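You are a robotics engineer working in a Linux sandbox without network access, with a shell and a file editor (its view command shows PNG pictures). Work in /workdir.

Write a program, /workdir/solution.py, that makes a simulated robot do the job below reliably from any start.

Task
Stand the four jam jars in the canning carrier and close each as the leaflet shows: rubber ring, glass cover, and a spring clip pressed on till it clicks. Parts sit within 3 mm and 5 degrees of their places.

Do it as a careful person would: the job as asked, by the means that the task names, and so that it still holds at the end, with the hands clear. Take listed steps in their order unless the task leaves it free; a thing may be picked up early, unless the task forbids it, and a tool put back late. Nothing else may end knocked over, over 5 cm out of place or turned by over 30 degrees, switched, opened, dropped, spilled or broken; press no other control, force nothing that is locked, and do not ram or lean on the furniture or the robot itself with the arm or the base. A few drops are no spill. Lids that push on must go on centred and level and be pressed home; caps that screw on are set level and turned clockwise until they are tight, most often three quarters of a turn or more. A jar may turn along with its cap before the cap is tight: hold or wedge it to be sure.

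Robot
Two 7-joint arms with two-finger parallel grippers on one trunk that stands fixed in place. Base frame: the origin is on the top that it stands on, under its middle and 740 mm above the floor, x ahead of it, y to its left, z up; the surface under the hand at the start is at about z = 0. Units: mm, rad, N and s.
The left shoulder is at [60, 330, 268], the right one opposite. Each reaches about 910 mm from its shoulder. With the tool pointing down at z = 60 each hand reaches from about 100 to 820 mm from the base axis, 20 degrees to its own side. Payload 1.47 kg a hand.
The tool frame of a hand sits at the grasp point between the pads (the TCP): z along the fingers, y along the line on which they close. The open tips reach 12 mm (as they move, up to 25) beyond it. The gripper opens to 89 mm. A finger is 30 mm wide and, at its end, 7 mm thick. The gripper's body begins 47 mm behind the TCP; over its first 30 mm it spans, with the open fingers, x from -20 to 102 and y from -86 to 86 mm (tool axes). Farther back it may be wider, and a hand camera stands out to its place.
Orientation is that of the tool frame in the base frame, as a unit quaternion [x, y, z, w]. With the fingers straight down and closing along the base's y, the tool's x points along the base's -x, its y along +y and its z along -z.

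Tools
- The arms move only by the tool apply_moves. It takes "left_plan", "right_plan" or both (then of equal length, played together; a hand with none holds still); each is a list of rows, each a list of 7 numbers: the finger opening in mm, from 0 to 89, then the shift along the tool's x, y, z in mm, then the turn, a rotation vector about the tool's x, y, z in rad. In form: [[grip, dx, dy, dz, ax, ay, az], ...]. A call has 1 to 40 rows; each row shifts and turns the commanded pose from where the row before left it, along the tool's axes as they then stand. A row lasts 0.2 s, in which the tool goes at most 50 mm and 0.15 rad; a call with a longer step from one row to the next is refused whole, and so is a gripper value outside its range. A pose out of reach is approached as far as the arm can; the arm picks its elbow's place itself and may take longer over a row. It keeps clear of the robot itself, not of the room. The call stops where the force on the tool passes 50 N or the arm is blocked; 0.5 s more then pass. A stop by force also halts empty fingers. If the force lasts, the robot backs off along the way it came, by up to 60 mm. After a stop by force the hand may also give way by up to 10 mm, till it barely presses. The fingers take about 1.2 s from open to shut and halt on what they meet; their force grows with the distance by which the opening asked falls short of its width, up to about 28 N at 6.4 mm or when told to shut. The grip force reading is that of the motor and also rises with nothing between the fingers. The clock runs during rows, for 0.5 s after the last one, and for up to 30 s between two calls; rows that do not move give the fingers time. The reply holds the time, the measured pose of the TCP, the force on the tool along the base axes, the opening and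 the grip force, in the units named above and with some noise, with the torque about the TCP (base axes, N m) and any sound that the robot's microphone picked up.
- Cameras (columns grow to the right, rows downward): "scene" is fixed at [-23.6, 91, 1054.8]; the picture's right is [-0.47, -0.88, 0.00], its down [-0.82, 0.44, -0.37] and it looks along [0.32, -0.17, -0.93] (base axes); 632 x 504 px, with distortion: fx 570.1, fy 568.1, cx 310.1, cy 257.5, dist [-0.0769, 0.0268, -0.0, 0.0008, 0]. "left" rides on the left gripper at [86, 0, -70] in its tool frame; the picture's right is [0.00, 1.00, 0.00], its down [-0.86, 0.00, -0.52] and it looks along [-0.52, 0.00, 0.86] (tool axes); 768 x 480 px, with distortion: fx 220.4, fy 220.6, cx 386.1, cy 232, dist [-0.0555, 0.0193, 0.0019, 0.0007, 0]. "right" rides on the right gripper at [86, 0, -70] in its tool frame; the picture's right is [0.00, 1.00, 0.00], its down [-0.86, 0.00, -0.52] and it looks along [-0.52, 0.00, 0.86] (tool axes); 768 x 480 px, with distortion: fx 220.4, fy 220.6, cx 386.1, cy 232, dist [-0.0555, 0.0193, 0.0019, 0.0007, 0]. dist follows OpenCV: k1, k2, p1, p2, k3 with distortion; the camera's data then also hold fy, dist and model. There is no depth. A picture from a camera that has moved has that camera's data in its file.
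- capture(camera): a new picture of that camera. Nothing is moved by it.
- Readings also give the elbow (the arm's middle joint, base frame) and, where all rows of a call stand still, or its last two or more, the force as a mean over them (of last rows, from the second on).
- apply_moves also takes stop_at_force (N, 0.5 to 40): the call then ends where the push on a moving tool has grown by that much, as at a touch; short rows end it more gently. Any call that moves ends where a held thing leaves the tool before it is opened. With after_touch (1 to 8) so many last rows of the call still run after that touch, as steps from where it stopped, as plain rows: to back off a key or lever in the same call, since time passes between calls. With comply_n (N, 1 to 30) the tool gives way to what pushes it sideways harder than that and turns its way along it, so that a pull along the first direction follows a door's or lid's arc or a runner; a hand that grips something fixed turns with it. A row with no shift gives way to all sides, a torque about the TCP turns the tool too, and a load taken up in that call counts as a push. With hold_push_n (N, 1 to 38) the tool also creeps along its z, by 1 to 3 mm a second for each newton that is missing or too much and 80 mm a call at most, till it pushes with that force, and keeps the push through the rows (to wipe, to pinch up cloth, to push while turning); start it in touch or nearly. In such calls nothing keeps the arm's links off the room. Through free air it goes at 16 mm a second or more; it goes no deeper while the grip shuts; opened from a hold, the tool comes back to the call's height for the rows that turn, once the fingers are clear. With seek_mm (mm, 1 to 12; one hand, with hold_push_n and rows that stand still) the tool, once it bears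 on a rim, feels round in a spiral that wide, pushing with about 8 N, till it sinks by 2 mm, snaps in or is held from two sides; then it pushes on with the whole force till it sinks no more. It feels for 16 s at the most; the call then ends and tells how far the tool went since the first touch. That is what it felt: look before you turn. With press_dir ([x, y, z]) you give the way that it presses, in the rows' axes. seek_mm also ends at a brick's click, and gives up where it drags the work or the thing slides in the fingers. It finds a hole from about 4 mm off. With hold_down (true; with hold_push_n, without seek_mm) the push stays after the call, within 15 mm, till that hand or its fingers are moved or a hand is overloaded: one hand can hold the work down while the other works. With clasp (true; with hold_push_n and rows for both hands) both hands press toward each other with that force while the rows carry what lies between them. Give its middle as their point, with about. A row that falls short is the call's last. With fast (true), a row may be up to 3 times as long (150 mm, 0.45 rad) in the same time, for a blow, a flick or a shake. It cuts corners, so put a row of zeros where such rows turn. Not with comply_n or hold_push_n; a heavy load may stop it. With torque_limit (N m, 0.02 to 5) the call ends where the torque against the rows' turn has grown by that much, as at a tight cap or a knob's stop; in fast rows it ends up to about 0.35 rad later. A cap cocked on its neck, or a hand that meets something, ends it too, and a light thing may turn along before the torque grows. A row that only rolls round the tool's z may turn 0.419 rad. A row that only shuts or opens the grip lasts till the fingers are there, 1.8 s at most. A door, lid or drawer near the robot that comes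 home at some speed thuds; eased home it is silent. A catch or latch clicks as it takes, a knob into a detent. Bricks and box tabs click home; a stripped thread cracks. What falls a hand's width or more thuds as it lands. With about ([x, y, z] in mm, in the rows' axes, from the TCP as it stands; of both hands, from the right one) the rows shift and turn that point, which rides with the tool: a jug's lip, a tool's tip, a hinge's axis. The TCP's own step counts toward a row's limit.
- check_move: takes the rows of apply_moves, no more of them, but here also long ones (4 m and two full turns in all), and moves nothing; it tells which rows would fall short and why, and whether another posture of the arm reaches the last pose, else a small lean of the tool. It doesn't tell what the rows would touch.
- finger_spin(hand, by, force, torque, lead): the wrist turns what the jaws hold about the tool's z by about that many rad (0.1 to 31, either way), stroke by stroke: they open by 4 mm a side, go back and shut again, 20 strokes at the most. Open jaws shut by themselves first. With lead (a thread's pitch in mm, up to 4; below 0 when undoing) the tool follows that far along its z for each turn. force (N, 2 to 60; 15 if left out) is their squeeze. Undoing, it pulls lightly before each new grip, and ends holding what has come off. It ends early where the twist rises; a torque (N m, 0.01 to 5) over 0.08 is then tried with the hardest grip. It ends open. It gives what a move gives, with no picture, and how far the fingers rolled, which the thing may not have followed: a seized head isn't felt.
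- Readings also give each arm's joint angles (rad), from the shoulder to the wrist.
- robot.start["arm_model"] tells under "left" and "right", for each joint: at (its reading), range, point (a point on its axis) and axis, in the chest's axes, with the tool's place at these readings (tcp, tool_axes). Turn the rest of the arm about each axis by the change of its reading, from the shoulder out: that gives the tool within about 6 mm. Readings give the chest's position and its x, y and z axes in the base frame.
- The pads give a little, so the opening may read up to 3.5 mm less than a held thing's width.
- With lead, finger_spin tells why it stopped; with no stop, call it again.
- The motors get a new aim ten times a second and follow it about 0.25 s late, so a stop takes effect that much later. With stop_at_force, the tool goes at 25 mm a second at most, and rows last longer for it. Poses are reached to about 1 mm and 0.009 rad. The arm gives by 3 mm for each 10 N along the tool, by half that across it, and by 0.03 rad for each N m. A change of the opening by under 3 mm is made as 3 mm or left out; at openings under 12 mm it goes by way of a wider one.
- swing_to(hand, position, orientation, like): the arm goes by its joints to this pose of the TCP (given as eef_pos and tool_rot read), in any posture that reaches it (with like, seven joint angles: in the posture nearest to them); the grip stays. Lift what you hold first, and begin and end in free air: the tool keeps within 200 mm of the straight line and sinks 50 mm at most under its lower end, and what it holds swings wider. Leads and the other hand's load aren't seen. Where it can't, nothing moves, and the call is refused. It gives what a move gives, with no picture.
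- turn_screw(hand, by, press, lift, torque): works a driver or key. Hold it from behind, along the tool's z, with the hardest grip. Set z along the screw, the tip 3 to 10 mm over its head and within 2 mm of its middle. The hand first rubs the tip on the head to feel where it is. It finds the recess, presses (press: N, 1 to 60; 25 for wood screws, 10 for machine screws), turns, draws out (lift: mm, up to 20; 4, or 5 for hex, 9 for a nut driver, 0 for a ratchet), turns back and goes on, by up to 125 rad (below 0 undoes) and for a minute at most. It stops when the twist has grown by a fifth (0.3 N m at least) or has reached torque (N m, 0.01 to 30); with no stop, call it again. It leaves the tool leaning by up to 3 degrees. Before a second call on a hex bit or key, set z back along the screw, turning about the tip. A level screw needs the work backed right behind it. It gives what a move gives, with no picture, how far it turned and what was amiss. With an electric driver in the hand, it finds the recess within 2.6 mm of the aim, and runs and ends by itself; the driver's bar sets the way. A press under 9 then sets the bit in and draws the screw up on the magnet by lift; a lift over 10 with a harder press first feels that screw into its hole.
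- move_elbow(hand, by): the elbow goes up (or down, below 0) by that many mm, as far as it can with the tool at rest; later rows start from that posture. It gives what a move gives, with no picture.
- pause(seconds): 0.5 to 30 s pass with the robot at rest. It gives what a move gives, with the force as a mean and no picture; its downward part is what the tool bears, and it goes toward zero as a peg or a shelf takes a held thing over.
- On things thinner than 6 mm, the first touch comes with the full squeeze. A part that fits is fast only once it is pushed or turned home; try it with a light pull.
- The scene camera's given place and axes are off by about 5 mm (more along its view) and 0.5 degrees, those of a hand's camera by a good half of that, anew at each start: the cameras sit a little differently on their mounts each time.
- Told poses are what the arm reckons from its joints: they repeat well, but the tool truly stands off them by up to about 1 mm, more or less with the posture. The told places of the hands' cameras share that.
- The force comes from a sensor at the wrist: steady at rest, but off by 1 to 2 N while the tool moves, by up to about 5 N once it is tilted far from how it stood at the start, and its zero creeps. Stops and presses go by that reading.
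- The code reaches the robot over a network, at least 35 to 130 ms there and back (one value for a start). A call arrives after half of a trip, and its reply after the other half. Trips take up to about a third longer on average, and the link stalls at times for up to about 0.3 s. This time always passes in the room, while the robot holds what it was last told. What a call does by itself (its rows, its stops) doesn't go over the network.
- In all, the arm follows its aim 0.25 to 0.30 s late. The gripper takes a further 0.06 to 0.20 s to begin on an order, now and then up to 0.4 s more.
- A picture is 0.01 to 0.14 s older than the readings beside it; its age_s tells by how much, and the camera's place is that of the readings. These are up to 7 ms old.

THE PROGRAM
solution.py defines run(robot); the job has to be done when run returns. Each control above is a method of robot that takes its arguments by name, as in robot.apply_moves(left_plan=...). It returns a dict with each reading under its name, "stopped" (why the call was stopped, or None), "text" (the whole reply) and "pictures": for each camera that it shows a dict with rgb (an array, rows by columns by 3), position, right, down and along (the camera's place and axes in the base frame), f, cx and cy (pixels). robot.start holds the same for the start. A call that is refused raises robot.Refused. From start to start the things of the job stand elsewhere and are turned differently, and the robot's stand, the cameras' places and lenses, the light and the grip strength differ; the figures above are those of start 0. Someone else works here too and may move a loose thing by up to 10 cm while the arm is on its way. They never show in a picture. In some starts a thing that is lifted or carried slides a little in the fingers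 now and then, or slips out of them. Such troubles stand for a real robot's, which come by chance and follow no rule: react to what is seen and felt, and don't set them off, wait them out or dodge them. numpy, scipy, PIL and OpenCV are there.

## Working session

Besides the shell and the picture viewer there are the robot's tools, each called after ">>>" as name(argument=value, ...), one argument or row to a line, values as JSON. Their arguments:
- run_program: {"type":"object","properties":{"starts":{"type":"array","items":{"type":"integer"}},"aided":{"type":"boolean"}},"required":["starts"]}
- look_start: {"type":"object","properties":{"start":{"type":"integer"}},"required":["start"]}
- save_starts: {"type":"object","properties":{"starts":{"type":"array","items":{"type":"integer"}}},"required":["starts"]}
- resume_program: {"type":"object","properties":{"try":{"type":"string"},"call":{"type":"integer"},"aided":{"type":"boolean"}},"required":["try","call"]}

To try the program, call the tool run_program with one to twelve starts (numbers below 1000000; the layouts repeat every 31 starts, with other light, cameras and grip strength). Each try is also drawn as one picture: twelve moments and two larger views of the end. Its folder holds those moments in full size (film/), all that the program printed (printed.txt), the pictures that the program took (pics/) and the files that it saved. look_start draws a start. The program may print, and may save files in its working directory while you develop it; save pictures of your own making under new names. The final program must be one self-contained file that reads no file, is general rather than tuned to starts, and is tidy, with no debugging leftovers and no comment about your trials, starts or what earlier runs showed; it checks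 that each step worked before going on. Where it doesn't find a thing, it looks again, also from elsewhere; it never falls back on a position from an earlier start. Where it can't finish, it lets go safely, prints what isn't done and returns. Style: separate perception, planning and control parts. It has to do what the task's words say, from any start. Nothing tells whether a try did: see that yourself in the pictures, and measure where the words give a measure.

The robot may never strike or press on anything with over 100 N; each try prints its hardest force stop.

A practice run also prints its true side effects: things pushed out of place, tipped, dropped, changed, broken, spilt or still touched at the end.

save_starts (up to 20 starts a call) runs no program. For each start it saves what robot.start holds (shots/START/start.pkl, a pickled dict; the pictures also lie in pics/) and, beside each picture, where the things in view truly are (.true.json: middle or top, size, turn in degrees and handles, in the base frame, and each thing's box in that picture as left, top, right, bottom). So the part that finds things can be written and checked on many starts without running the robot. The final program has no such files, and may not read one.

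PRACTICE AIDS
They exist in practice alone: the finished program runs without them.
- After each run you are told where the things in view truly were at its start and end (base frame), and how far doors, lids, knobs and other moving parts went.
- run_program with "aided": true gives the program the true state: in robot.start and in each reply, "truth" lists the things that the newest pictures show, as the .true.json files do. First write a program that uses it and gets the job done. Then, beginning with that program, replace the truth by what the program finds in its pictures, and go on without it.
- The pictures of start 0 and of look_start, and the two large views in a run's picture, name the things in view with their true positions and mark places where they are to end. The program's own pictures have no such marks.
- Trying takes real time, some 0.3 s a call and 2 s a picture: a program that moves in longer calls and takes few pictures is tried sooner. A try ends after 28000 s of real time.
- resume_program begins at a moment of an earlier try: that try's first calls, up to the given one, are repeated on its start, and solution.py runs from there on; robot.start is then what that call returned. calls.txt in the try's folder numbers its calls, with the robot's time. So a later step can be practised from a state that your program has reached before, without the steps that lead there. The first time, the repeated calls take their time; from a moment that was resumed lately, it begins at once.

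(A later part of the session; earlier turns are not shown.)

```bash
cd /workdir && cat src/d5_things.py src/d3_outline.py src/d6_strays.py; cat dev/ex_ring.py
```

```text
# ---- putting the two together: things, found and measured

BENCH = (-110, -920), (920, 920)  # the corners of what the arms can reach
LEAST_FIT = {CARRIER: 0.08, JAR: 0.27, RING: 0.3, COVER: 0.16, UPTURNED_COVER: 0.16,
             CLIP: 0.25, LYING_CLIP: 0.11, UPTURNED_CLIP: 0.25}
CLEAR_FIT = {JAR: 0.3, RING: 0.35, COVER: 0.18, UPTURNED_COVER: 0.18,
             CLIP: 0.31, LYING_CLIP: 0.14, UPTURNED_CLIP: 0.31}  # when seen from several sides
# What tells a part in its place from what lies under it: spots on it, a colour, a percentile and its least value.
SIGNS = {
    JAR: (np.vstack([circle(6, 70, 8), circle(13, 70, 16)]), (1, -2, 1), 75, 0.33),
    RING: (circle(24.3, 2, 24), ORANGE, 50, 0.3),
    COVER: (np.vstack([circle(6, 12, 8), circle(13, 12, 16)]), GREEN, 75, 0.18),
    CLIP: (np.array([(x, y, 27.3 if abs(y) > 9 else 37) for x in (-3, 0, 3) for y in (-18, -15, -3, 0, 3, 15, 18)]),
           (1, -2, 1), 25, 0.03),
}


def outline_at(kind, pose):
    return (SEATED_OUTLINES if pose[2, 3] > kind.seat - 1 > 0 else OUTLINES)[kind]


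def measure(views, kind, guess, reach=12, turn=20):
    """The pose of a part that stands near the guess, or None."""
    pose, score = fit(views, outline_at(kind, guess), guess, (reach, reach, 0, 0, 0, turn * (kind.turns != ANY_TURN)))
    return pose if score > LEAST_FIT[kind] else None


def refine(views, kind, pose, **leeway):
    """The pose of a part as measured anew; the old one if the views show too little."""
    measured = measure(views, kind, pose, **leeway)
    return pose if measured is None else measured


def fit_astray(views, kind, guess):
    """The pose and fit of a part that may also lie on something or lean; only a clearly better fit is a sign of that."""
    outline, turn = outline_at(kind, guess), 20 * (kind.turns != ANY_TURN)
    best, best_score = fit(views, outline, guess, (15, 15, 0, 0, 0, turn))
    raised, _ = fit(views, outline, shift(z=3) @ best, (10, 10, 14, 0, 0, turn / 2))
    for tip in (0, 18):
        pose, score = fit(views, outline, raised, (3, 3, 3, tip, tip, turn / 4))
        if score > 1.15 * best_score and pose[2, 3] > -1.5:
            best, best_score = pose, score
    return best, best_score


def identify(views, part):
    """The kind and the pose of what lies about where a part was seen, whichever way up it is; or None."""
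    guesses = [(part.kind, part.pose)]
    if part.stack is None:
        chart = Chart(views, part.middle - 70, part.middle + 70)
        guesses += [(kind, turn_to_tab(views, pose) if kind is RING else pose) for kind, base, mark in MARKS
                    if kind.name == part.kind.name for pose, _ in chart.find(mark, 1, base)]
    fits = sorted(((kind, *fit_astray(views, kind, guess)) for kind, guess in guesses), key=lambda found: -found[2])
    return next(((kind, pose) for kind, pose, score in fits if score > CLEAR_FIT[kind]), None)


def nearest_views(views, pose, count=3):
    seeing = [view for view in views if view.sees(pose[None, :3, 3] + (0, 0, 10))[0]]
    return sorted(seeing, key=lambda view: np.linalg.norm(view.pose[:3, 3] - pose[:3, 3]))[:count]


def turn_to_tab(views, pose):
    """The pose of a ring, spun so that its tab points to -x."""
    turns = np.arange(0, 360, 3)
    tab = np.array([(x, y, 2) for x in (-30, -32, -34) for y in (-3, 0, 3)], float)
    spots = carry(np.array([pose @ spin(turn) for turn in turns]), tab)
    redness = sum((lookup(view.log, view.project(spots)) @ np.float32(RING_MARK.colour)).mean(1) for view in views)
    return pose @ spin(turns[np.argmax(redness)])


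def measure_tab(views, ring):
    """The pose of a ring under its cover, where little but its tab is left to go by."""
    return fit(views, SEATED_OUTLINES[RING], ring, (2, 2, 0, 0, 0, 12))[0]


def find_parts(chart, name, is_plausible, remoteness):
    """Yields what looks like loose parts of one name, the likeliest first, and whether each is beyond doubt."""
    found = [(contrast / mark.least, Thing(kind, pose), mark) for kind, base, mark in MARKS if kind.name == name
             for pose, contrast in chart.find(mark, 20, base)]
    doubtful = []
    for contrast, part, mark in sorted(found, key=lambda item: -item[0]):
        views = nearest_views(chart.views, part.pose)
        if views and is_plausible(part):
            guess = turn_to_tab(views, part.pose) if part.kind is RING else part.pose
            turn = 20 * (part.kind.turns != ANY_TURN)
            part.pose, score = fit(views, OUTLINES[part.kind], guess, (12, 12, 0, 0, 0, turn))
            if score > mark.sure:
                yield part, True
            else:
                doubtful.append((contrast * min(1.5, score / LEAST_FIT[part.kind]) / (400 + remoteness(part)), part))
    yield from ((part, False) for _, part in sorted(doubtful, key=lambda item: -item[0]) if is_plausible(part))


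def find_in_place(views, place):
    """The pose of a part that is at a place in the carrier or near it, or None."""
    guess = turn_to_tab(views, place.pose) if place.kind is RING else place.pose
    pose = measure(views, place.kind, guess)
    if pose is None:
        return None
    spots, colour, percentile, least = SIGNS[place.kind]
    spots = carry(pose, spots)
    colours = [lookup(view.log, view.project(spots))[view.sees(spots)] - view.camera.bench_colour for view in views]
    return pose if np.percentile(np.vstack(colours + [np.zeros(3)]) @ colour, percentile) > least else None


def is_upturned(view, cover):
    """Whether a cover on the bench shows its recess, whose far wall looks browner than its rim and its floor."""
    x, y, _ = carry(inv(cover), view.pose[None, :3, 3])[0]
    facing = cover @ spin(np.degrees(np.arctan2(y, x)))

    def blueness(radius, z):
        return lookup(view.log, view.project(carry(facing, circle(radius, z)[28:45]))) @ np.float32([-1, 0, 1])

    wall = np.min([blueness(21.3, z) for z in (9, 10, 11)], 0)
    return np.median(np.minimum(blueness(22.5, 12), blueness(12, 8)) - wall) > 0.055


def spot_carrier(views):
    """Where the carrier roughly stands, or None."""
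    found = Chart(views, *BENCH).find(CARRIER_MARK, 1)
    return found[0][0] if found else None


def locate_carrier(views, guess):
    """The pose of the carrier within a finger's width of the guess, however it is turned, or None."""
    options = [fit(views, OUTLINES[CARRIER], holes @ spin(turn), (2, 2, 0, 0, 0, 2))
               for holes in (search_carrier(view, guess, 22, range(-30, 30)) for view in views) for turn in (0, 60, -60)]
    pose, score = max(options, key=lambda option: option[1], default=(None, 0))
    return pose if score > LEAST_FIT[CARRIER] else None


def measure_in_hand(view, kind, guess):
    """The pose of a held part, or None. Only a clearly better fit is taken as a sign that it slid or tipped."""
    closing = np.abs(view.tool[:3, 1] @ guess[:3, :3]) > 0.7
    best, best_score = fit([view], OUTLINES[kind], guess, (2, 2, 2, 0, 0, 0))
    for slide, tip in ((10, 0), (7, 15)):
        pose, score = fit([view], OUTLINES[kind], guess, np.r_[np.where(closing, 2, slide), tip * closing])
        if score > 1.2 * best_score:
            best, best_score = pose, score
    return best if best_score > LEAST_FIT[kind] else None


# ---- measuring a part from near by: its outline is moved until it lies on the picture's edges

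ORANGE, LIGHT_ORANGE, GREEN, GREY = (1, -1, 0), (1.3, -0.9, 0), (-1, 1, 0), (-0.6, 0, 1)
BRIGHT, DARK, ANY_COLOUR = (0.3, 0.4, 0.3), (-0.3, -0.4, -0.3), (0, 0, 0)


def edge(points, normals, colour, drop=0.0, line=False):
    """Rows of an outline: point, outward normal, colour of the inside, drop and inset.

    Where a wall faces the camera, its edge is seen at its foot, which lies lower by drop.
    A line has the colour on itself instead of on one side.
    """
    normals = np.broadcast_to(normals, np.shape(points))
    return np.c_[points, normals, np.tile([*colour, drop, not line], (len(points), 1))]


def round_edge(radius, z, colour, drop=0.0, sense=1):
    return edge(circle(radius, z), sense * circle(1, 0), colour, drop)


def straight_edges(corners, colour, spacing=1.5, up=(0, 0, 1), **more):
    """Edges along the corners, with the part on their left as seen from above."""
    points, directions = along(corners, spacing)
    return edge(points, np.cross(directions, up), colour, **more)


def ring_outline(inner_colour, inner_drop):
    outer = round_edge(27.3, 3, ORANGE, drop=3)
    tab = straight_edges([(-27.5, 4.75, 3), (-35.5, 4.75, 3), (-35.5, -4.75, 3), (-27.5, -4.75, 3)], ORANGE, drop=3)
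    return np.vstack([outer[outer[:, 0] > -26.6], round_edge(21.2, 3, inner_colour, inner_drop, sense=-1), tab, tab])


def lying_clip_outline():
    corners = carry(CLIP_LAID @ shift(7), CLIP_PROFILE)
    return np.vstack([straight_edges(way, GREY, line=True) for way in (corners, corners[::-1])])


def clip_outline(pose):
    shoulder = [(7, 13, 27.3), (7, 29.5, 27.3), (-7, 29.5, 27.3), (-7, 13, 27.3)]
    foot = [(7, 30.5, 0), (-7, 30.5, 0)]
    leg, _ = along([(7, 29.2, 6), (7, 29.2, 26)])
    half = np.vstack([straight_edges(shoulder, ANY_COLOUR), straight_edges(foot, ANY_COLOUR),
                      straight_edges([(7, -8, 36.6), (7, 8, 36.6)], ANY_COLOUR),
                      edge(leg, (0, 1, 0), ANY_COLOUR), edge(leg * [-1, 1, 1], (0, 1, 0), ANY_COLOUR)])
    return np.vstack([edge(carry(side, half[:, :3]), half[:, 3:6] @ side[:3, :3].T, ANY_COLOUR)
                      for side in (pose, pose @ spin(180))])


def carrier_outline():
    holes = [edge(hole + circle(2.2, 0, 4), circle(1, 0, 4), DARK) for hole in HOLES]
    rims = [edge(circle(POCKET_RADIUS, POCKET_RIM) + (x, y, 0), sense * circle(1, 0), BRIGHT, line=True)
            for x, y in POCKETS for sense in (1, -1)]
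    return np.vstack(holes + rims + [round_edge(97.5, 5.8, GREY, drop=5.8)])


JAR_TOP = np.vstack([round_edge(18, 74.7, ANY_COLOUR, drop=4.7, sense=-1), round_edge(20.6, 74.3, ANY_COLOUR, drop=5.5),
                     round_edge(27, 68.2, ANY_COLOUR, drop=2)])
OUTLINES = {
    CARRIER: carrier_outline(),
    JAR: np.vstack([JAR_TOP, round_edge(27, 68.2, ANY_COLOUR, drop=65.5)]),
    RING: ring_outline(ORANGE, 3),
    COVER: np.vstack([round_edge(27.5, 11.1, GREEN), round_edge(27.5, 11.1, GREEN, drop=11)]),
    LYING_CLIP: lying_clip_outline(),
    CLIP: clip_outline(np.eye(4)),
    UPTURNED_CLIP: clip_outline(shift(z=0.6) @ CLIP_UPTURNED),
}
OUTLINES[UPTURNED_COVER] = OUTLINES[COVER]
# In the carrier, a pocket hides the foot of a jar, the jar's dark neck stands in the ring, and the ring shows through the cover.
SEATED_OUTLINES = {**OUTLINES, JAR: JAR_TOP, RING: ring_outline(LIGHT_ORANGE, -2.5),
                   COVER: round_edge(26.5, 12.8, (-0.6, 1.2, -0.3))}


def nudges(steps):
    """Small poses from rows of three shifts and three turns."""
    poses = np.tile(np.eye(4), (len(steps), 1, 1))
    poses[:, :3, :3] = Rotation.from_rotvec(steps[:, 3:], degrees=True).as_matrix()
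    poses[:, :3, 3] = steps[:, :3]
    return poses


def lattice(counts):
    return np.stack(np.meshgrid(*(np.arange(-count, count + 1) for count in counts)), -1).reshape(-1, len(counts))


class Gauge:
    """Tells how well an outline near a pose lies on the edges of a view, seen at a given width."""

    def __init__(self, view, outline, pose, width):
        eye = carry(inv(pose), view.pose[None, :3, 3])[0]
        points, normals = outline[:, :3].copy(), outline[:, 3:6]
        points[:, 2] -= outline[:, 9] * (((eye - points) * normals).sum(1) > 0)
        inner, outer = points - width * outline[:, 10:] * normals, points + width * (2 - outline[:, 10:]) * normals
        seen = view.sees(carry(pose, inner)) & view.sees(carry(pose, outer))
        self.view, self.share_seen, self.is_line = view, seen.mean(), outline[seen, 10] == 0
        self.inner, self.outer, self.colours = inner[seen], outer[seen], outline[seen, 6:9].astype(np.float32)
        self.image = blur(view.log, max(0.6, 0.5 * width * view.camera.focus[0] / np.linalg.norm(eye)))

    def contrasts(self, poses, colour_blind=False):
        inner, outer = (lookup(self.image, self.view.project(carry(poses, spots))) for spots in (self.inner, self.outer))
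        step = inner - outer
        coloured = self.colours.any(1) & (self.is_line | (not colour_blind))
        contrast = np.where(coloured, (step * self.colours).sum(-1), 0.6 * np.linalg.norm(step, axis=-1))
        return contrast / (np.abs(contrast) + 0.3)


def fit(views, outline, guess, leeway):
    """The pose near the guess that suits the views best, and how well it does, from 0 to 1.

    The leeway is given for the three shifts and the three turns, in the axes of the guess.
    """
    leeway = np.array(leeway, float)
    scale = np.repeat([1, np.degrees(1 / np.hypot(*outline[:, :2].T).mean())], 3)

    def judge_near(step, width, colour_blind=False):
        gauges = [Gauge(view, outline, guess @ nudges(step[None])[0], width) for view in views]
        gauges = [gauge for gauge in gauges if gauge.share_seen > 0.15]

        def judge(steps):
            contrasts = [gauge.contrasts(guess @ nudges(steps), colour_blind) for gauge in gauges]
            strain = ((steps / np.maximum(leeway, 1e-6)) ** 2).sum(1)
            return (np.hstack(contrasts).mean(1) if gauges else 0) - 0.02 * strain
        return judge

    def climb(step, judge, strides):
        for stride in strides:
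            for _ in range(8):
                steps = np.clip(step + lattice((leeway > 0).astype(int)) * stride * scale, -leeway, leeway)
                scores = judge(steps)
                if scores.max() <= scores[len(steps) // 2]:
                    break
                step = steps[scores.argmax()]
        return step, scores.max()

    def summit(step):
        step, _ = climb(step, judge_near(step, 1.6), [0.8])
        return climb(step, judge_near(step, 0.9), [0.5, 0.25])

    starts = [np.zeros(6)]
    if leeway[:3].max() > 3:
        steps = np.clip(lattice(np.ceil(leeway / scale / 2.5).astype(int)) * 2.5 * scale, -leeway, leeway)
        scores = judge_near(starts[0], 2.5)(steps)
        for _ in range(2):
            starts.append(steps[scores.argmax()])
            scores[np.abs((steps - starts[-1]) / scale).max(1) < 3] = -1
    step, score = max(map(summit, starts), key=lambda found: found[1])
    # Colours tell which edge is meant; where exactly it lies is told better by its whole contrast.
    step, _ = climb(step, judge_near(step, 0.6, colour_blind=True), [0.1])
    return guess @ nudges(step[None])[0], float(score)



# ---- finding a part that has fallen among other things and may lie any way round

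WIRES = {
    RING: np.vstack([circle(27.3, 1.5, 30), circle(21.2, 1.5, 24)]),
    COVER: np.vstack([circle(27.5, 0.5, 30), circle(27.5, 11.5, 30)]),
    CLIP: np.vstack([along(CLIP_PROFILE, 4)[0] + (x, 0, 0) for x in (-7, 7)]
                    + [CLIP_PROFILE[[0, 3, 4, 5, 7, 8, 9, 12]] + (x, 0, 0) for x in (-3, 3)]),
}
HUES = {RING: (1.25, -0.62, -0.62), COVER: (-6, 12, -6)}  # scaled so that the part exceeds the bench by 1 or more


def edge_image(view, kind, known):
    """How much each pixel speaks for an edge of the part on its ray, or against it; known parts count for nothing."""
    if kind in HUES:
        likeness = np.clip(2 * blur((view.log - view.camera.bench_colour) @ np.float32(HUES[kind]), 0.7) - 0.5, 0, 1)
        likeness = blur(cv2.morphologyEx(likeness, cv2.MORPH_CLOSE, np.ones((3, 3))), 1.2)
        image = np.interp(likeness, (0, 0.5, 1), (-0.6, 1, 0.3)).astype(np.float32)
    else:
        without_holes = cv2.morphologyEx(blur(view.brightness, 0.7), cv2.MORPH_CLOSE, cv2.getStructuringElement(cv2.MORPH_ELLIPSE, (7, 7)))
        slope = np.hypot(*np.gradient(without_holes))
        edges = blur(slope / (slope + 0.03), 1)
        image = 2 * (edges - blur(edges, 6))
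    return np.where(view.covered_by(known), np.minimum(image, 0), image)


class EdgeCloud:
    """For the open space round a spot, how much the views agree that there is an edge."""
    STEP = 2.0

    def __init__(self, views, images, spot, gaps):
        self.low = np.r_[spot - 140, -10]
        self.grid = self.low + self.STEP * np.stack(np.indices((141, 141, 76), np.float32), -1)
        total, count = np.zeros((2, *self.grid.shape[:3]), np.float32)
        for view, image in zip(views, images):
            seen = view.sees(self.grid)
            total += seen * lookup(image, view.project(self.grid))
            count += seen
        room = np.array([gaps(balls_at(layer.reshape(-1, 3), 0)[:, None]) for layer in self.grid])
        room = np.minimum(room.reshape(count.shape), self.grid[..., 2] + 1)
        self.evidence = np.minimum(total / (count + 1), np.interp(room, (-6, -1, 1), (-1, 0, 1))).astype(np.float32)

    def search(self, wire):
        """The pose in which the wire lies best on the edges, and how well it does."""
        dice = np.random.default_rng(0)

        def judge(poses, evidence):
            cells = np.moveaxis((carry(poses, wire) - self.low) / self.STEP, -1, 0)
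            return ndimage.map_coordinates(evidence, cells, order=1, cval=-0.3).mean(-1)

        coarse = ndimage.gaussian_filter(ndimage.maximum_filter(self.evidence, 3), 0.8)
        anchors = self.grid.reshape(-1, 3)[dice.choice(np.argsort(self.evidence, None)[-6000:], 150000)]
        poses = np.tile(np.eye(4), (len(anchors), 1, 1))
        poses[:, :3, :3] = Rotation.from_quat(dice.normal(size=(len(anchors), 4))).as_matrix()
        poses[:, :3, 3] = anchors - (poses[:, :3, :3] @ dice.choice(wire, len(anchors))[..., None])[..., 0]
        for keep, stride, evidence in ((1500, 3, coarse), (300, 1.5, coarse), (100, 1, self.evidence), (10, 0.4, self.evidence)):
            poses = poses[np.argsort(judge(poses, evidence))[-keep:]]
            for _ in range(8):
                steps = stride * dice.normal(size=(keep * 12, 6)) * [1, 1, 1, 2, 2, 2] * (np.arange(keep * 12) % 12 > 0)[:, None]
                tries = poses[:, None] @ nudges(steps).reshape(keep, 12, 4, 4)
                scores = judge(tries, evidence)
                poses = tries[np.arange(keep), scores.argmax(1)]
        return poses[scores.max(1).argmax()], scores.max()


def find_stray(views, kind, world):
    """A part that lies in or by the carrier and is not among the known ones, or None."""
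    known = np.vstack([NO_BALLS] + [placed_balls(part.pose, part.kind.bulk) for part in world.things()
                                    if part.kind.name == kind.name])
    cloud = EdgeCloud(views, [edge_image(view, kind, known) for view in views], world.carrier.middle, world.gaps)
    pose, score = cloud.search(WIRES[kind])
    return Thing(kind, pose) if score > 0.165 else None

# ---- ring insertion trials ----
_DICE=np.random.default_rng(start_number()); _N=[0]
@_wrap(Arm,'feel_home')
def _(old,arm,goal):
    if arm.kind is RING:
        a=_DICE.uniform(0,6.283); r=_DICE.choice([0,1.5,2.2],p=[.2,.5,.3]); x,y=r*np.cos(a),r*np.sin(a); log('OFFSET %.1f %.1f'%(x,y)); goal=beside(goal,x,y); arm.nudges.clear()
    return old(arm,goal)
@_wrap(Job,'inspect')
def _(old,job,arm,place):
    old(job,arm,place)
    if place.kind is RING and len(place.stack)==2:
        _N[0]+=1
        if _N[0]%4: job.world.loose.append(place.stack.pop())
@_wrap(Job,'fill')
def _(old,job,kind):
    if kind is COVER: raise Trouble('enough')
    old(job,kind)
```

```bash
cd /workdir && cat dev/rings.py; python3 dev/rings.py '029*' | cut -c1-200 | head -150
```

```text
"rings PAT : force profiles of ring placements"
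import sys,glob,re,numpy as np
for d in sorted(glob.glob('/workdir/runs/'+sys.argv[1])):
    L=open(d+'/log.txt').read().split('\n'); cur=None
    for i,l in enumerate(L):
        if l.startswith('MOVE'):
            w=l.split(); cur=dict(n=i+1,s=w[1][0]+w[w.index('tilt')+1]+'*'*('73.0] ->' in l),tries=[],pts=[],off='',tip='') if w[2]=='ring' and 'seat' in w else None
        if cur is None: continue
        m=re.match(r'(\d+) apply . \[([^\]]*)\] F \[([^\]]*)\]',l)
        if m: cur['pts'].append((eval(m[2]),eval(m[3])))
        if 'capture' in l: cur['pts']=[]
        if l.startswith('OFFSET'): cur['off']=l[7:]
        if l.strip().startswith('hand ring') and not cur['tries']: t=re.search(r'tilt (\d+)',l); cur['tip']=t[1] if t else '0'
        if l.startswith('HIGH ring'):
            h=float(l.split()[2]); P=cur['pts']; z0=P[-1][0][2]-h; k=max(j for j,p in enumerate(P) if p[0][2]-z0>21.5 or j==0); f0=np.array(P[k][1])
            T=[p[0][2]-z0 for p in P[k+1:] if p[1][2]-f0[2]>0.6]
            cur['tries'].append('%.0f>%.1f/%.0f'%(T[0] if T else -1,h,max(np.hypot(*(p[1]-f0)[:2]) for p in P[k:]))); cur['pts']=[]
        if cur['tries'] and l.strip().startswith('see ring') and 'res' not in cur: cur['res']=l[l.index(' d '):].strip()
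        if l.startswith(('PLACED','ASKEW','TROUBLE')):
            t=re.search(r'tilt (\d+)',cur.get('res',''))
            print(d[-3:],cur['n'],cur['s'],'t'+cur['tip'],'off',cur['off'],':',' '.join(cur['tries'])[:120],l[:50] if l[0]=='T' else l.split()[0][:3],'T'+t[1] if t else ''); cur=None
157 390 l4 t14 off -0.2 2.2 : 16>14.1/1 15>12.8/2 12>11.1/2 13>8.7/3 9>8.6/1 10>9.8/1 9>2.3/1 PLA 
157 624 l18* t14 off -0.0 0.0 : 13>-0.4/1 PLA 
157 720 l18* t14 off -1.1 1.9 : 16>0.8/3 PLA 
157 818 l18* t14 off 2.2 0.4 : 14>-0.2/2 PLA 
157 912 l4 t14 off 1.0 -1.2 : 13>11.7/1 11>7.8/1 9>9.0/1 8>7.4/1 12>9.9/1 9>8.8/1 11>10.3/1 8>0.1/3 PLA 
157 1202 l18* t14 off 0.0 0.0 : 13>-0.4/3 PLA 
157 1298 l18* t14 off -1.8 1.2 : 16>-0.4/4 PLA 
157 1400 l18* t14 off 1.4 -1.7 : 13>-0.1/2 PLA 
157 1492 l4 t15 off 1.4 -1.7 : 15>11.8/1 12>11.6/0 10>10.5/1 11>8.9/1 11>10.0/2 10>9.9/1 10>10.4/1 8>-0.2/1 ASK 
157 1758 l4* t14 off 2.2 0.2 : 14>12.9/1 13>10.3/3 10>9.7/1 10>9.8/1 11>7.7/2 9>6.9/2 10>5.6/3 10>2.2/3 PLA 
157 2037 l4* t14 off 1.3 0.8 : 13>10.1/2 10>0.0/3 PLA 
157 2156 l4* t14 off -1.5 -0.2 : 14>-0.0/3 PLA 
157 2254 l4* t14 off 1.4 0.5 : 13>13.2/1 12>10.4/1 10>9.7/1 10>9.2/3 10>8.4/1 10>8.4/1 10>10.2/1 10>0.9/3 PLA 
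157 2521 l4 t14 off -0.6 -2.1 : 15>12.7/1 13>0.0/3 ASK 
157 2655 l4* t14 off -0.4 1.4 : 14>0.1/3 PLA 
157 2755 l4* t14 off 0.3 -1.5 : 15>13.6/1 14>11.0/3 11>9.8/1 11>7.7/3 12>9.8/3 7>6.9/1 10>8.6/3 11>10.4/3 8>8.2/1 TROUBLE a ring did not go home in its place 
157 3122 l4* t14 off 1.4 -0.5 : 14>12.7/1 12>12.1/1 12>11.5/1 12>11.5/1 12>10.7/1 12>11.4/1 11>10.7/1 10>9.9/1 10>10.4/1 TROUBLE a ring did not go home in its place 
157 3444 l4* t off  :  TROUBLE the hand met something on its way down 
157 3517 l4* t off  :  TROUBLE the hand met something on its way down 
157 3590 r20* t off  :  TROUBLE the fingers missed a ring 
157 3669 r18* t off  :  TROUBLE the fingers missed a ring 
159 593 r4 t14 off 0.6 -1.4 : 15>13.4/3 16>13.7/3 12>11.9/1 11>9.9/2 14>12.3/3 8>7.7/1 10>10.3/1 12>6.1/3 7>6.8/1 TROUBLE a ring did not go home in its place 
159 948 r4 t14 off -1.0 1.2 : 15>-0.2/3 PLA 
159 1052 r18* t14 off 1.5 -0.1 : 14>13.5/1 13>11.9/3 11>10.2/1 10>-0.3/1 PLA 
159 1211 r18* t14 off 2.2 -0.0 : 13>10.7/2 11>9.2/3 9>8.6/1 7>-0.1/1 PLA 
159 1380 r4* t14 off 0.8 1.3 : 13>13.3/1 14>6.6/3 8>6.3/1 5>5.2/1 9>7.7/2 4>2.3/1 PLA 
159 1603 l4 t14 off 0.0 0.0 : 15>-0.6/3 PLA 
159 1711 l18* t14 off 0.8 1.3 : 14>-1.1/3 PLA 
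159 1809 l18* t14 off -1.4 0.4 : 18>-0.5/3 PLA 
159 1913 l18* t14 off -0.3 -2.2 : 18>2.0/3 PLA 
159 2014 l4 t14 off -0.0 -0.0 : 15>0.5/3 PLA 
159 2118 l4* t14 off 1.7 -1.4 : 16>11.3/3 13>11.4/3 9>9.0/1 11>8.7/3 11>4.5/1 0>-0.8/2 PLA 
159 2345 l4* t14 off 0.2 1.5 : 16>-0.3/3 PLA 
159 2445 l4* t14 off 0.7 -1.3 : 15>-0.5/3 PLA 
159 2545 l4 t14 off -0.1 2.2 : 17>8.9/3 10>6.9/1 6>5.3/1 6>5.7/1 5>4.8/1 5>4.9/1 4>4.3/1 4>3.5/1 4>2.8/2 ASK 
159 2890 l4* t13 off -0.6 1.4 : 15>4.8/3 10>2.2/1 ASK 
159 3022 l4* t7 off 1.4 0.6 : 12>6.7/3 9>3.5/3 4>2.3/1 PLA 
159 3176 l4* t14 off -2.1 -0.5 : 19>5.5/3 6>5.5/1 5>3.8/1 4>3.5/1 3>2.1/1 ASK 
159 3407 l4* t off  :  TROUBLE the fingers missed a ring 
159 3484 l4* t off  :  TROUBLE the fingers missed a ring 
161 413 r6 t14 off -2.2 0.4 : 15>-0.3/3 PLA 
161 530 r18* t14 off 0.1 1.5 : 16>8.6/3 15>14.0/1 12>2.9/2 PLA 
161 664 r18* t14 off -0.0 -0.0 : 13>-0.4/3 PLA 
161 758 r18* t14 off 0.4 -1.4 : 15>-0.0/3 PLA 
161 856 r6 t14 off -1.5 0.4 : 15>-0.4/3 PLA 
161 964 r18* t14 off 1.4 -0.4 : 13>6.2/2 6>-0.2/1 PLA 
161 1089 r18* t14 off 1.4 -0.7 : 13>-0.5/1 PLA 
161 1185 r18* t14 off 0.0 1.5 : 15>-0.2/3 PLA 
161 1281 r4 t14 off -0.0 -0.0 : 13>-0.1/1 PLA 
161 1384 r4* t14 off 0.9 -1.2 : 14>13.7/3 15>13.4/4 13>12.1/1 12>11.8/1 14>14.1/1 11>10.9/1 13>13.4/1 14>13.6/2 11>11.1/3 TROUBLE a ring did not go home in its place 
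161 1713 r4* t14 off -1.4 0.6 : 13>13.1/1 13>12.8/2 19>12.2/1 12>12.0/1 14>12.3/3 11>10.8/1 13>11.3/1 15>9.1/3 8>7.6/1 TROUBLE a ring did not go home in its place 
161 2061 r4* t24 off -1.8 -1.2 : 20>-0.6/1 PLA 
161 2171 r4* t14 off -1.6 -1.5 : 15>15.3/1 15>11.8/3 12>11.4/2 12>11.4/1 15>13.2/3 10>8.4/1 12>12.1/1 17>13.7/1 10>10.1/2 TROUBLE a ring did not go home in its place 
161 2499 r4* t24 off -2.2 -0.2 : 20>17.2/1 16>-0.5/2 PLA 
161 2614 r4* t14 off 0.2 2.2 : 16>13.6/2 15>14.4/3 13>12.6/1 15>14.1/3 12>12.0/1 14>12.4/3 11>10.3/2 15>14.0/2 11>9.5/1 TROUBLE a ring did not go home in its place 
161 2951 r4* t14 off -1.1 -1.0 : 15>13.6/1 14>-0.0/4 PLA 
161 3070 r18 t14 off -0.0 -0.0 : 13>-0.3/2 PLA 
161 3173 l6* t14 off -1.2 -0.9 : 18>-0.7/4 PLA 
161 3279 l6* t14 off -1.0 1.1 : 16>-0.4/4 PLA 
161 3381 l6* t14 off -0.0 0.0 : 15>-0.3/3 PLA 
166 505 r4 t14 off -0.0 -0.0 : 14>-0.4/3 ASK 
166 621 r18* t14 off -0.4 -1.4 : 16>-1.1/3 PLA 
166 725 r18* t14 off 1.4 -0.5 : 13>-0.3/3 PLA 
166 819 r18* t14 off -0.0 0.0 : 15>-0.2/3 PLA 
166 913 r18* t14 off -1.1 1.9 : 16>6.9/3 6>4.8/1 4>4.0/1 4>4.1/1 4>2.1/1 ASK 
166 1128 r6* t14 off -1.1 1.9 :  TROUBLE a ring slipped out of the fingers 
166 1280 r20* t15 off -2.2 0.4 : 12>-0.2/2 PLA 
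166 1360 r6 t14 off 0.0 -0.0 : 16>-0.1/3 PLA 
166 1462 r18* t14 off 1.5 0.1 : 13>-0.1/2 PLA 
166 1558 r18* t14 off -0.2 -1.5 : 16>-0.2/3 PLA 
166 1654 r18* t14 off -1.2 -1.0 : 15>-0.1/3 PLA 
166 1752 r4 t15 off 1.3 0.8 : 15>12.0/3 16>15.7/1 11>11.0/1 15>9.8/3 9>-0.1/3 PLA 
166 1948 l4* t14 off 0.1 1.5 : 16>4.5/4 11>9.8/1 8>7.5/1 10>8.4/1 7>-0.5/3 PLA 
166 2170 l4* t14 off -0.9 -1.2 : 16>14.4/3 17>16.6/1 12>9.0/2 13>9.1/3 10>9.9/1 4>-0.2/2 PLA 
166 2379 l4* t14 off -0.0 0.0 : 14>12.6/2 15>-0.1/3 PLA 
166 2500 r4 t14 off 1.1 -1.9 : 13>-0.8/3 PLA 
166 2609 l4* t14 off 1.2 1.0 : 13>10.4/2 12>0.0/3 PLA 
166 2738 l4* t14 off -0.0 -0.0 : 14>0.2/3 PLA 
166 2834 l4* t14 off -1.5 0.1 : 15>-0.2/3 PLA 
```

```bash
cd /workdir && diff /tmp/src_027/c_parts.py src/c_parts.py; diff /tmp/src_027/f_control.py src/f_control.py; cat dev/hooks.py | head -120; cat dev/live.py | head -120
```

```text
15a16
>     lead: tuple = ((0,), (0,))  # heights over its place, and how far ahead of it the hand is as it comes down past them
73,74c74,77
< RING = Kind("ring", [(0, 0, 27.3, 3), (-31, 0, 5, 3)], (0,), seat=73, rim=7, home=3, hover=55,
<             bulk=balls_at(circle(24.3, 1.5, 30), 3.5))  # its tab points to -x
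---
> # A ring's tab points to -x. Its far side is dipped behind the jar's neck and drawn back against it, which centres it.
> RING = Kind("ring", [(0, 0, 27.3, 3), (-31, 0, 5, 3)], (0,), seat=73, rim=20, home=3, hover=60,
>             lead=((8, 14.5, 17), (-1.2, 0.3, 3.8)), bulk=balls_at(circle(24.3, 1.5, 30), 3.5))
> RING_DIPPED = shift(-31, 0, 1.5) @ pitch(14) @ shift(31, 0, -1.5)  # on landing it swivels back in the fingers
124,126c127,130
<     RING: [make_grip((-29.2, 0, 3), tilt, 10, 20, floor=floor, across=FINGER_HALF_WIDTH, cost=cost, beyond=0)
<            for tilt, floor, cost in ((-8, -3.5, 0), (0, -3, 1), (-20, -3.5, 3), (10, -7.5, 4), (-32, -3.5, 6),
<                                      (-8, 0, 7), (-20, 0, 9))]
---
>     RING: [make_grip((-29.2, 0, 3), tilt, 10, 20, floor=floor, across=FINGER_HALF_WIDTH, cost=cost, beyond=0,
>                      let_go=RING_DIPPED)
>            for tilt, floor, cost in ((4, -5, 0), (-6, -3.5, 2), (13, -9, 3), (-18, -3.5, 5), (0, 0, 7), (-8, 0, 8),
>                                      (-20, 0, 10))]
95,97c95,97
<     def set_down(self, goal, beyond):
<         """Lowers a part bit by bit until it stands, or to a little beyond the goal; gives how far over the goal it is."""
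<         rest, load, height = self.force[2], 0, self.aim[2, 3] - goal[2, 3]
---
>     def set_down(self, goal, beyond, lead=Kind.lead):
>         """Lowers a part bit by bit until it stands, or a little past the goal; gives how far over the goal it is."""
>         rest, load, height, aside = self.force[2], 0, self.aim[2, 3] - goal[2, 3], np.zeros(2)
98a99,100
>             if load < 0.8:
>                 aside += 0.5 * ((self.aim - self.pose)[:2, 3] - aside)
100c102
<             if self.glide(shift(z=height) @ goal):
---
>             if self.glide(shift(*aside, height) @ beside(goal, np.interp(height, *lead))):
115,117c117,119
<             nudged = shift(*goal[:3, 0] * [x, x, 0] + goal[:3, 1] * [y, y, 0]) @ goal
<             self.glide(shift(z=kind.rim + 3) @ nudged)
<             if self.set_down(nudged, beyond=0 if kind is RING else 3) < kind.home and (kind is not CLIP or self.press()):
---
>             nudged = beside(goal, x, y)
>             self.glide(shift(z=kind.rim + 3) @ beside(nudged, kind.lead[1][-1]))
>             if self.set_down(nudged, 3 * (kind is not RING), kind.lead) < kind.home and (kind is not CLIP or self.press()):

# ---- development hooks ----
import os, pickle, time, sys, json, builtins, traceback
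_log=open('log.txt','w'); _t0=time.time(); _REC=[]; TRUTH={}
def log(*a):
    _log.write(' '.join(str(np.round(x,2).tolist()) if isinstance(x,(np.ndarray,float,np.floating)) else str(x) for x in a)+'\n'); _log.flush()
class Spy:
    "records the calls and keeps the truth"
    def __init__(s,r): s.r=r; s.start=r.start; s.Refused=r.Refused; s.n=0; s.state=r.start; s.tag=''; s.truth=r.start.get('truth')
    def __getattr__(s,name):
        f=getattr(s.r,name)
        def g(**k):
            s.n+=1
            try: L=f(**k)
            except s.Refused as e: log(s.n,name,'REFUSED',e,k); raise
            if name=='capture':
                s.truth=L.get('truth'); _REC.append(dict(n=s.n,cam=k['camera'],tag=s.tag,truth=s.truth,state={a:b for a,b in s.state.items() if a not in('pictures','arm_model','truth','text')}))
                pickle.dump(_REC,open('rec.pkl','wb')); log(s.n,'capture',k['camera'],s.tag)
            elif 't' in L:
                s.state=L; h=k.get('hand') or ('left' if 'left_plan' in k else 'right')
                x=''
                if name=='swing_to': x=f"dq {np.abs(np.array(L[h+'_joint angles'])-k['like']).max():.2f} q {L[h+'_joint angles']}"
                log(s.n,name[:5],h[0],L[h+'_eef_pos'],'F',L[h+'_contact_force'],'w',L[h+'_grip_width'],L[h+'_gripper_force'],'t',L['t'],round(time.time()-_t0),x,('STOP '+L['stopped'][:120]) if L['stopped'] else '',L.get('heard',''))
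            return L
        return g
def from_truth(t):
    x,y,z=t['centre']; n=t['name']; a=t['yaw']; z0=t['foot_top_z'][0]
    if 'carrier' in n: return Thing(CARRIER,shift(x,y)@spin(a))
    if 'jar' in n: return Thing(JAR,shift(x,y,z0))
    if 'cover' in n: return Thing(COVER,shift(x,y,z0))
    if 'sealing' in n: return Thing(RING,shift(x,y,z0)@spin(a+90)@shift(4))
    if 'clip' in n: return Thing(LYING_CLIP,shift(x,y,0)@spin(a+90)@shift(18.5))
class HullRoom:
    def __init__(s,things,m=200):
        pts=np.array([t.pose[:2,3] for t in things]+[(60,330),(60,-330),(-200,330),(-200,-330)],np.float32)
        from scipy.spatial import ConvexHull
        s.m=m; s.eq=ConvexHull(pts).equations; s.rings=np.array([t.pose[:2,3] for t in things if t.kind is RING])
    def gaps(s,b): return s.m-(b[...,:2]@s.eq[:,:2].T+s.eq[:,2]).max(-1)-b[...,3]
    def bare_around(s,p): return np.minimum(40-(p@s.eq[:,:2].T+s.eq[:,2]).max(-1), np.abs(p[:,None]-s.rings).max(-1).min(1)-42)
def start_number(): return int(os.getcwd().split('start')[-1])
def shots_truth(i):
    out={}
    for c in ('scene','left','right'):
        for t in json.load(open(f'/workdir/shots/{i%31}/pics/000_{c}.true.json'))['things']: out[(t['name'],tuple(t['centre']))]=t
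    return list(out.values())
def note(*a): pass
def lean(pose): return np.degrees(np.arccos(np.clip(pose[..., 2, 2], -1, 1)))
_run=run; SPY=None; _NOTES=[]; _KN=('JAR','RING','COVER','CLIP','LYING_CLIP','CARRIER','UPTURNED_COVER','UPTURNED_CLIP'); _QUIET=[0]
def _near(kind,pose):
    T=[t for t in SPY.truth or [] if {'ring':'sealing'}.get(kind.name,kind.name) in t['name']]
    return min(T,key=lambda t:np.linalg.norm(np.array(t['centre'])-_centre(kind,pose)),default=None)
def _centre(kind,pose): return carry(pose,[{JAR:(0,0,37.5),RING:(-4,0,1.5),COVER:(0,0,6),UPTURNED_COVER:(0,0,6),LYING_CLIP:(-18.5,0,7),CLIP:(0,0,18.5),UPTURNED_CLIP:(0,0,18.5),CARRIER:(0,0,32.5)}[kind]])[0]
_fit=fit
def fit(views,outline,guess,leeway):
    pose,score=_fit(views,outline,guess,leeway)
    ks=[k for k in OUTLINES if OUTLINES[k] is outline or SEATED_OUTLINES[k] is outline]
    if ks and not _QUIET[0] and views:
        kind=ks[0]; what='see ' if not leeway[2] else 'tip ' if any(leeway[3:5]) else 'wide' if leeway[2]>3 else 'hand'; d=inv(guess)@pose; t=_near(kind,pose)
        e='' if t is None else 'err %s'%np.round(_centre(kind,pose)-t['centre'],1).tolist()+(' yaw %.0f'%wrap(heading(pose)-t['yaw'],90) if kind.turns!=ANY_TURN else '')+(' tilt %s'%t['tilt'] if t['tilt'] else '')
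        log('   ',what,kind.name,'s',score,'d',d[:3,3].round(1),Rotation.from_matrix(d[:3,:3]).as_rotvec(degrees=True).round(1)[1:],e)
        _NOTES.append(dict(what=what,kind=[k for k in _KN if globals()[k] is kind][0],seated=outline is not OUTLINES[kind],rec=len(_REC)-1,guess=guess,pose=pose,score=score,nv=len(views),leeway=leeway,truth=t)); pickle.dump(_NOTES,open('notes.pkl','wb'))
    return pose,score
def _wrap(cls,name):
    def deco(f):
        old=getattr(cls,name); setattr(cls,name,lambda *a,**k:f(old,*a,**k))
    return deco
@_wrap(Job,'find_loose_parts')
def _(old,job,views,*a):
    _QUIET[0]=1; r=old(job,views,*a); _QUIET[0]=0; w=job.world
    log('STOCK',r,[(t.kind.name+'S'*(t.kind is CLIP)+'U'*(t.kind is UPTURNED_CLIP),*t.middle.round().astype(int).tolist(),int(t.pose[2,3]),round(heading(t.pose))) for t in w.loose],'carrier',w.carrier.pose[:2,3],heading(w.carrier.pose),'leaflet',getattr(w.room,'foot',np.eye(4))[:2,3])
    pickle.dump({h:x.camera.correction for h,x in job.arms.items()},open('cal.pkl','wb')); SPY.tag='work'; return r
@_wrap(Job,'next_move')
def _(old,job,*a):
    t=time.process_time(); m=old(job,*a)
    log('MOVE',m.hand,m.pick.target.kind.name+'U'*(m.pick.target.kind in(UPTURNED_CLIP,UPTURNED_COVER)),m.pick.pose[:3,3].round(),'->','seat' if m.place.target.stack is not None else 'spot',m.place.pose[:3,3].round(),'tilt',round(180-lean(m.grip.hold)),'w',m.grip.width,'cost',m.cost,'cpu',time.process_time()-t)
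    return m
@_wrap(Planner,'next_move')
def _(old,p,*a):
    m=old(p,*a)
    if not m: log('NOMOVE',[(t.kind.name,t.middle.round().tolist()) for t in a[0]])
    return m
@_wrap(Job,'examine')
def _(old,job,arm,part,*a):
    k=lambda:[n for n in _KN if globals()[n] is part.kind][0]; was=k(),part.middle.round(); q=_QUIET[0]; _QUIET[0]=0; r=old(job,arm,part,*a); _QUIET[0]=q
    log('EXAM',*was,'->',*((k(),part.middle.round(),'z',part.pose[2,3],'lean',lean(part.pose)) if r else ['nothing'])); return r
@_wrap(Trouble,'__init__')
def _(old,e,*a): old(e,*a); log('TROUBLE',*a or ['moved'])
@_wrap(Job,'inspect')
def _(old,job,arm,place):
    n=len(place.stack); want=place.pose; old(job,arm,place); r=True
    if len(place.stack)>n: p=place.stack[-1].pose; log('PLACED',place.kind.name,(inv(want)@p)[:2,3],wrap(heading(p)-heading(want)))
    else: log('ASKEW' if r else 'ABSENT',place.kind.name)
    return r
@_wrap(Arm,'glide')
def _(old,a,goal,*b,**k):
    r=old(a,goal,*b,**k)
    if not r: log('      aim',(a.pose[:3,3]-goal[:3,3]).round(1),np.degrees(np.linalg.norm(Rotation.from_matrix((inv(goal)@a.pose)[:3,:3]).as_rotvec())))
    return r
@_wrap(Arm,'set_down')
def _(old,a,*b,**k):
    r=old(a,*b,**k); log('HIGH',a.kind.name,r); return r
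@_wrap(Arm,'press')
def _(old,a):
    n=len(SPY.forces); r=old(a); log('PRESS',a.clicked,'max',max(SPY.forces[n:])); return r
@_wrap(Arm,'_take')
def _(old,a,r):
    SPY.forces.append(r[a.hand+'_contact_force'][2]); return old(a,r)
def run(robot):
    global SPY
    SPY=Spy(robot); SPY.tag='survey'; SPY.forces=[]; pickle.dump({k:v for k,v in robot.start.items() if k!='pictures'},open('start.pkl','wb'))
    try: _run(SPY)
    except Exception: log(traceback.format_exc()); print(traceback.format_exc()[-600:])
    log('END cpu',time.process_time())
_find_stray=find_stray
def find_stray(views,kind,world):
    n=len(_REC); t=time.process_time(); found=_find_stray(views,kind,world); pose=found and found.pose
    pickle.dump(dict(n=n,nv=len(views),kind=kind.name,carrier=world.carrier.pose,stacks=[[(p.kind.name,p.pose) for p in s] for s in world.stacks],
        loose=[([k for k in _KN if globals()[k] is p.kind][0],p.pose,p.stack is not None) for p in world.loose],bench=[v.camera.bench_colour for v in views][:1]),open(f'stray{n}.pkl','wb'))
    t2=None if pose is None else _near(kind,pose)
    log('STRAY',kind.name,n,len(views),'cpu',time.process_time()-t,*(['none'] if pose is None else [_centre(kind,pose),'lean',lean(pose),'truth',t2 and (t2['centre'],t2['tilt'])])); return found
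@_wrap(EdgeCloud,'search')
def _(old,c,wire):
    r=old(c,wire); log('   cloud',r[1],r[0][:3,3]); return r
@_wrap(Planner,'rescue')
def _(old,p,part):
    t=time.process_time(); m=old(p,part); log('RESCUE',*([m.hand,'w',m.grip.width,'lean',180-lean(m.pick.hover),'cost',m.cost] if m else ['none']),'cpu',time.process_time()-t); return m
@_wrap(Arm,'grasp')
def _(old,a,*b):
    r=old(a,*b); log('GRASP',r,a.width); return r
_measure_tab=measure_tab
def measure_tab(views,ring):
    p=_measure_tab(views,ring); t=_near(RING,p); log('TAB',heading(p),'was',heading(ring),'truth',t and wrap(t['yaw']+90,180)); return p
@_wrap(Job,'true_up')
def _(old,job):
    global FAIR_FIT
    keep=FAIR_FIT
    if os.path.exists('/workdir/dev/force_true_up'): FAIR_FIT=(3,2.8)
    log('TRUEUP want',wrap(heading(job.world.carrier.pose)+job.world.tab_turn,180)); old(job); FAIR_FIT=keep
    if SPY.truth is not None:
        job.arm(job.planner.working).look_around(job.world.carrier.middle,190,(0,))
        log('AFTER',[(t['name'][-4:],np.round(t['centre'][:2]).astype(int).tolist(),round(wrap(t['yaw']+90,180),1)) for t in SPY.truth if t['name'][-4:] in('ring','clip')])
```

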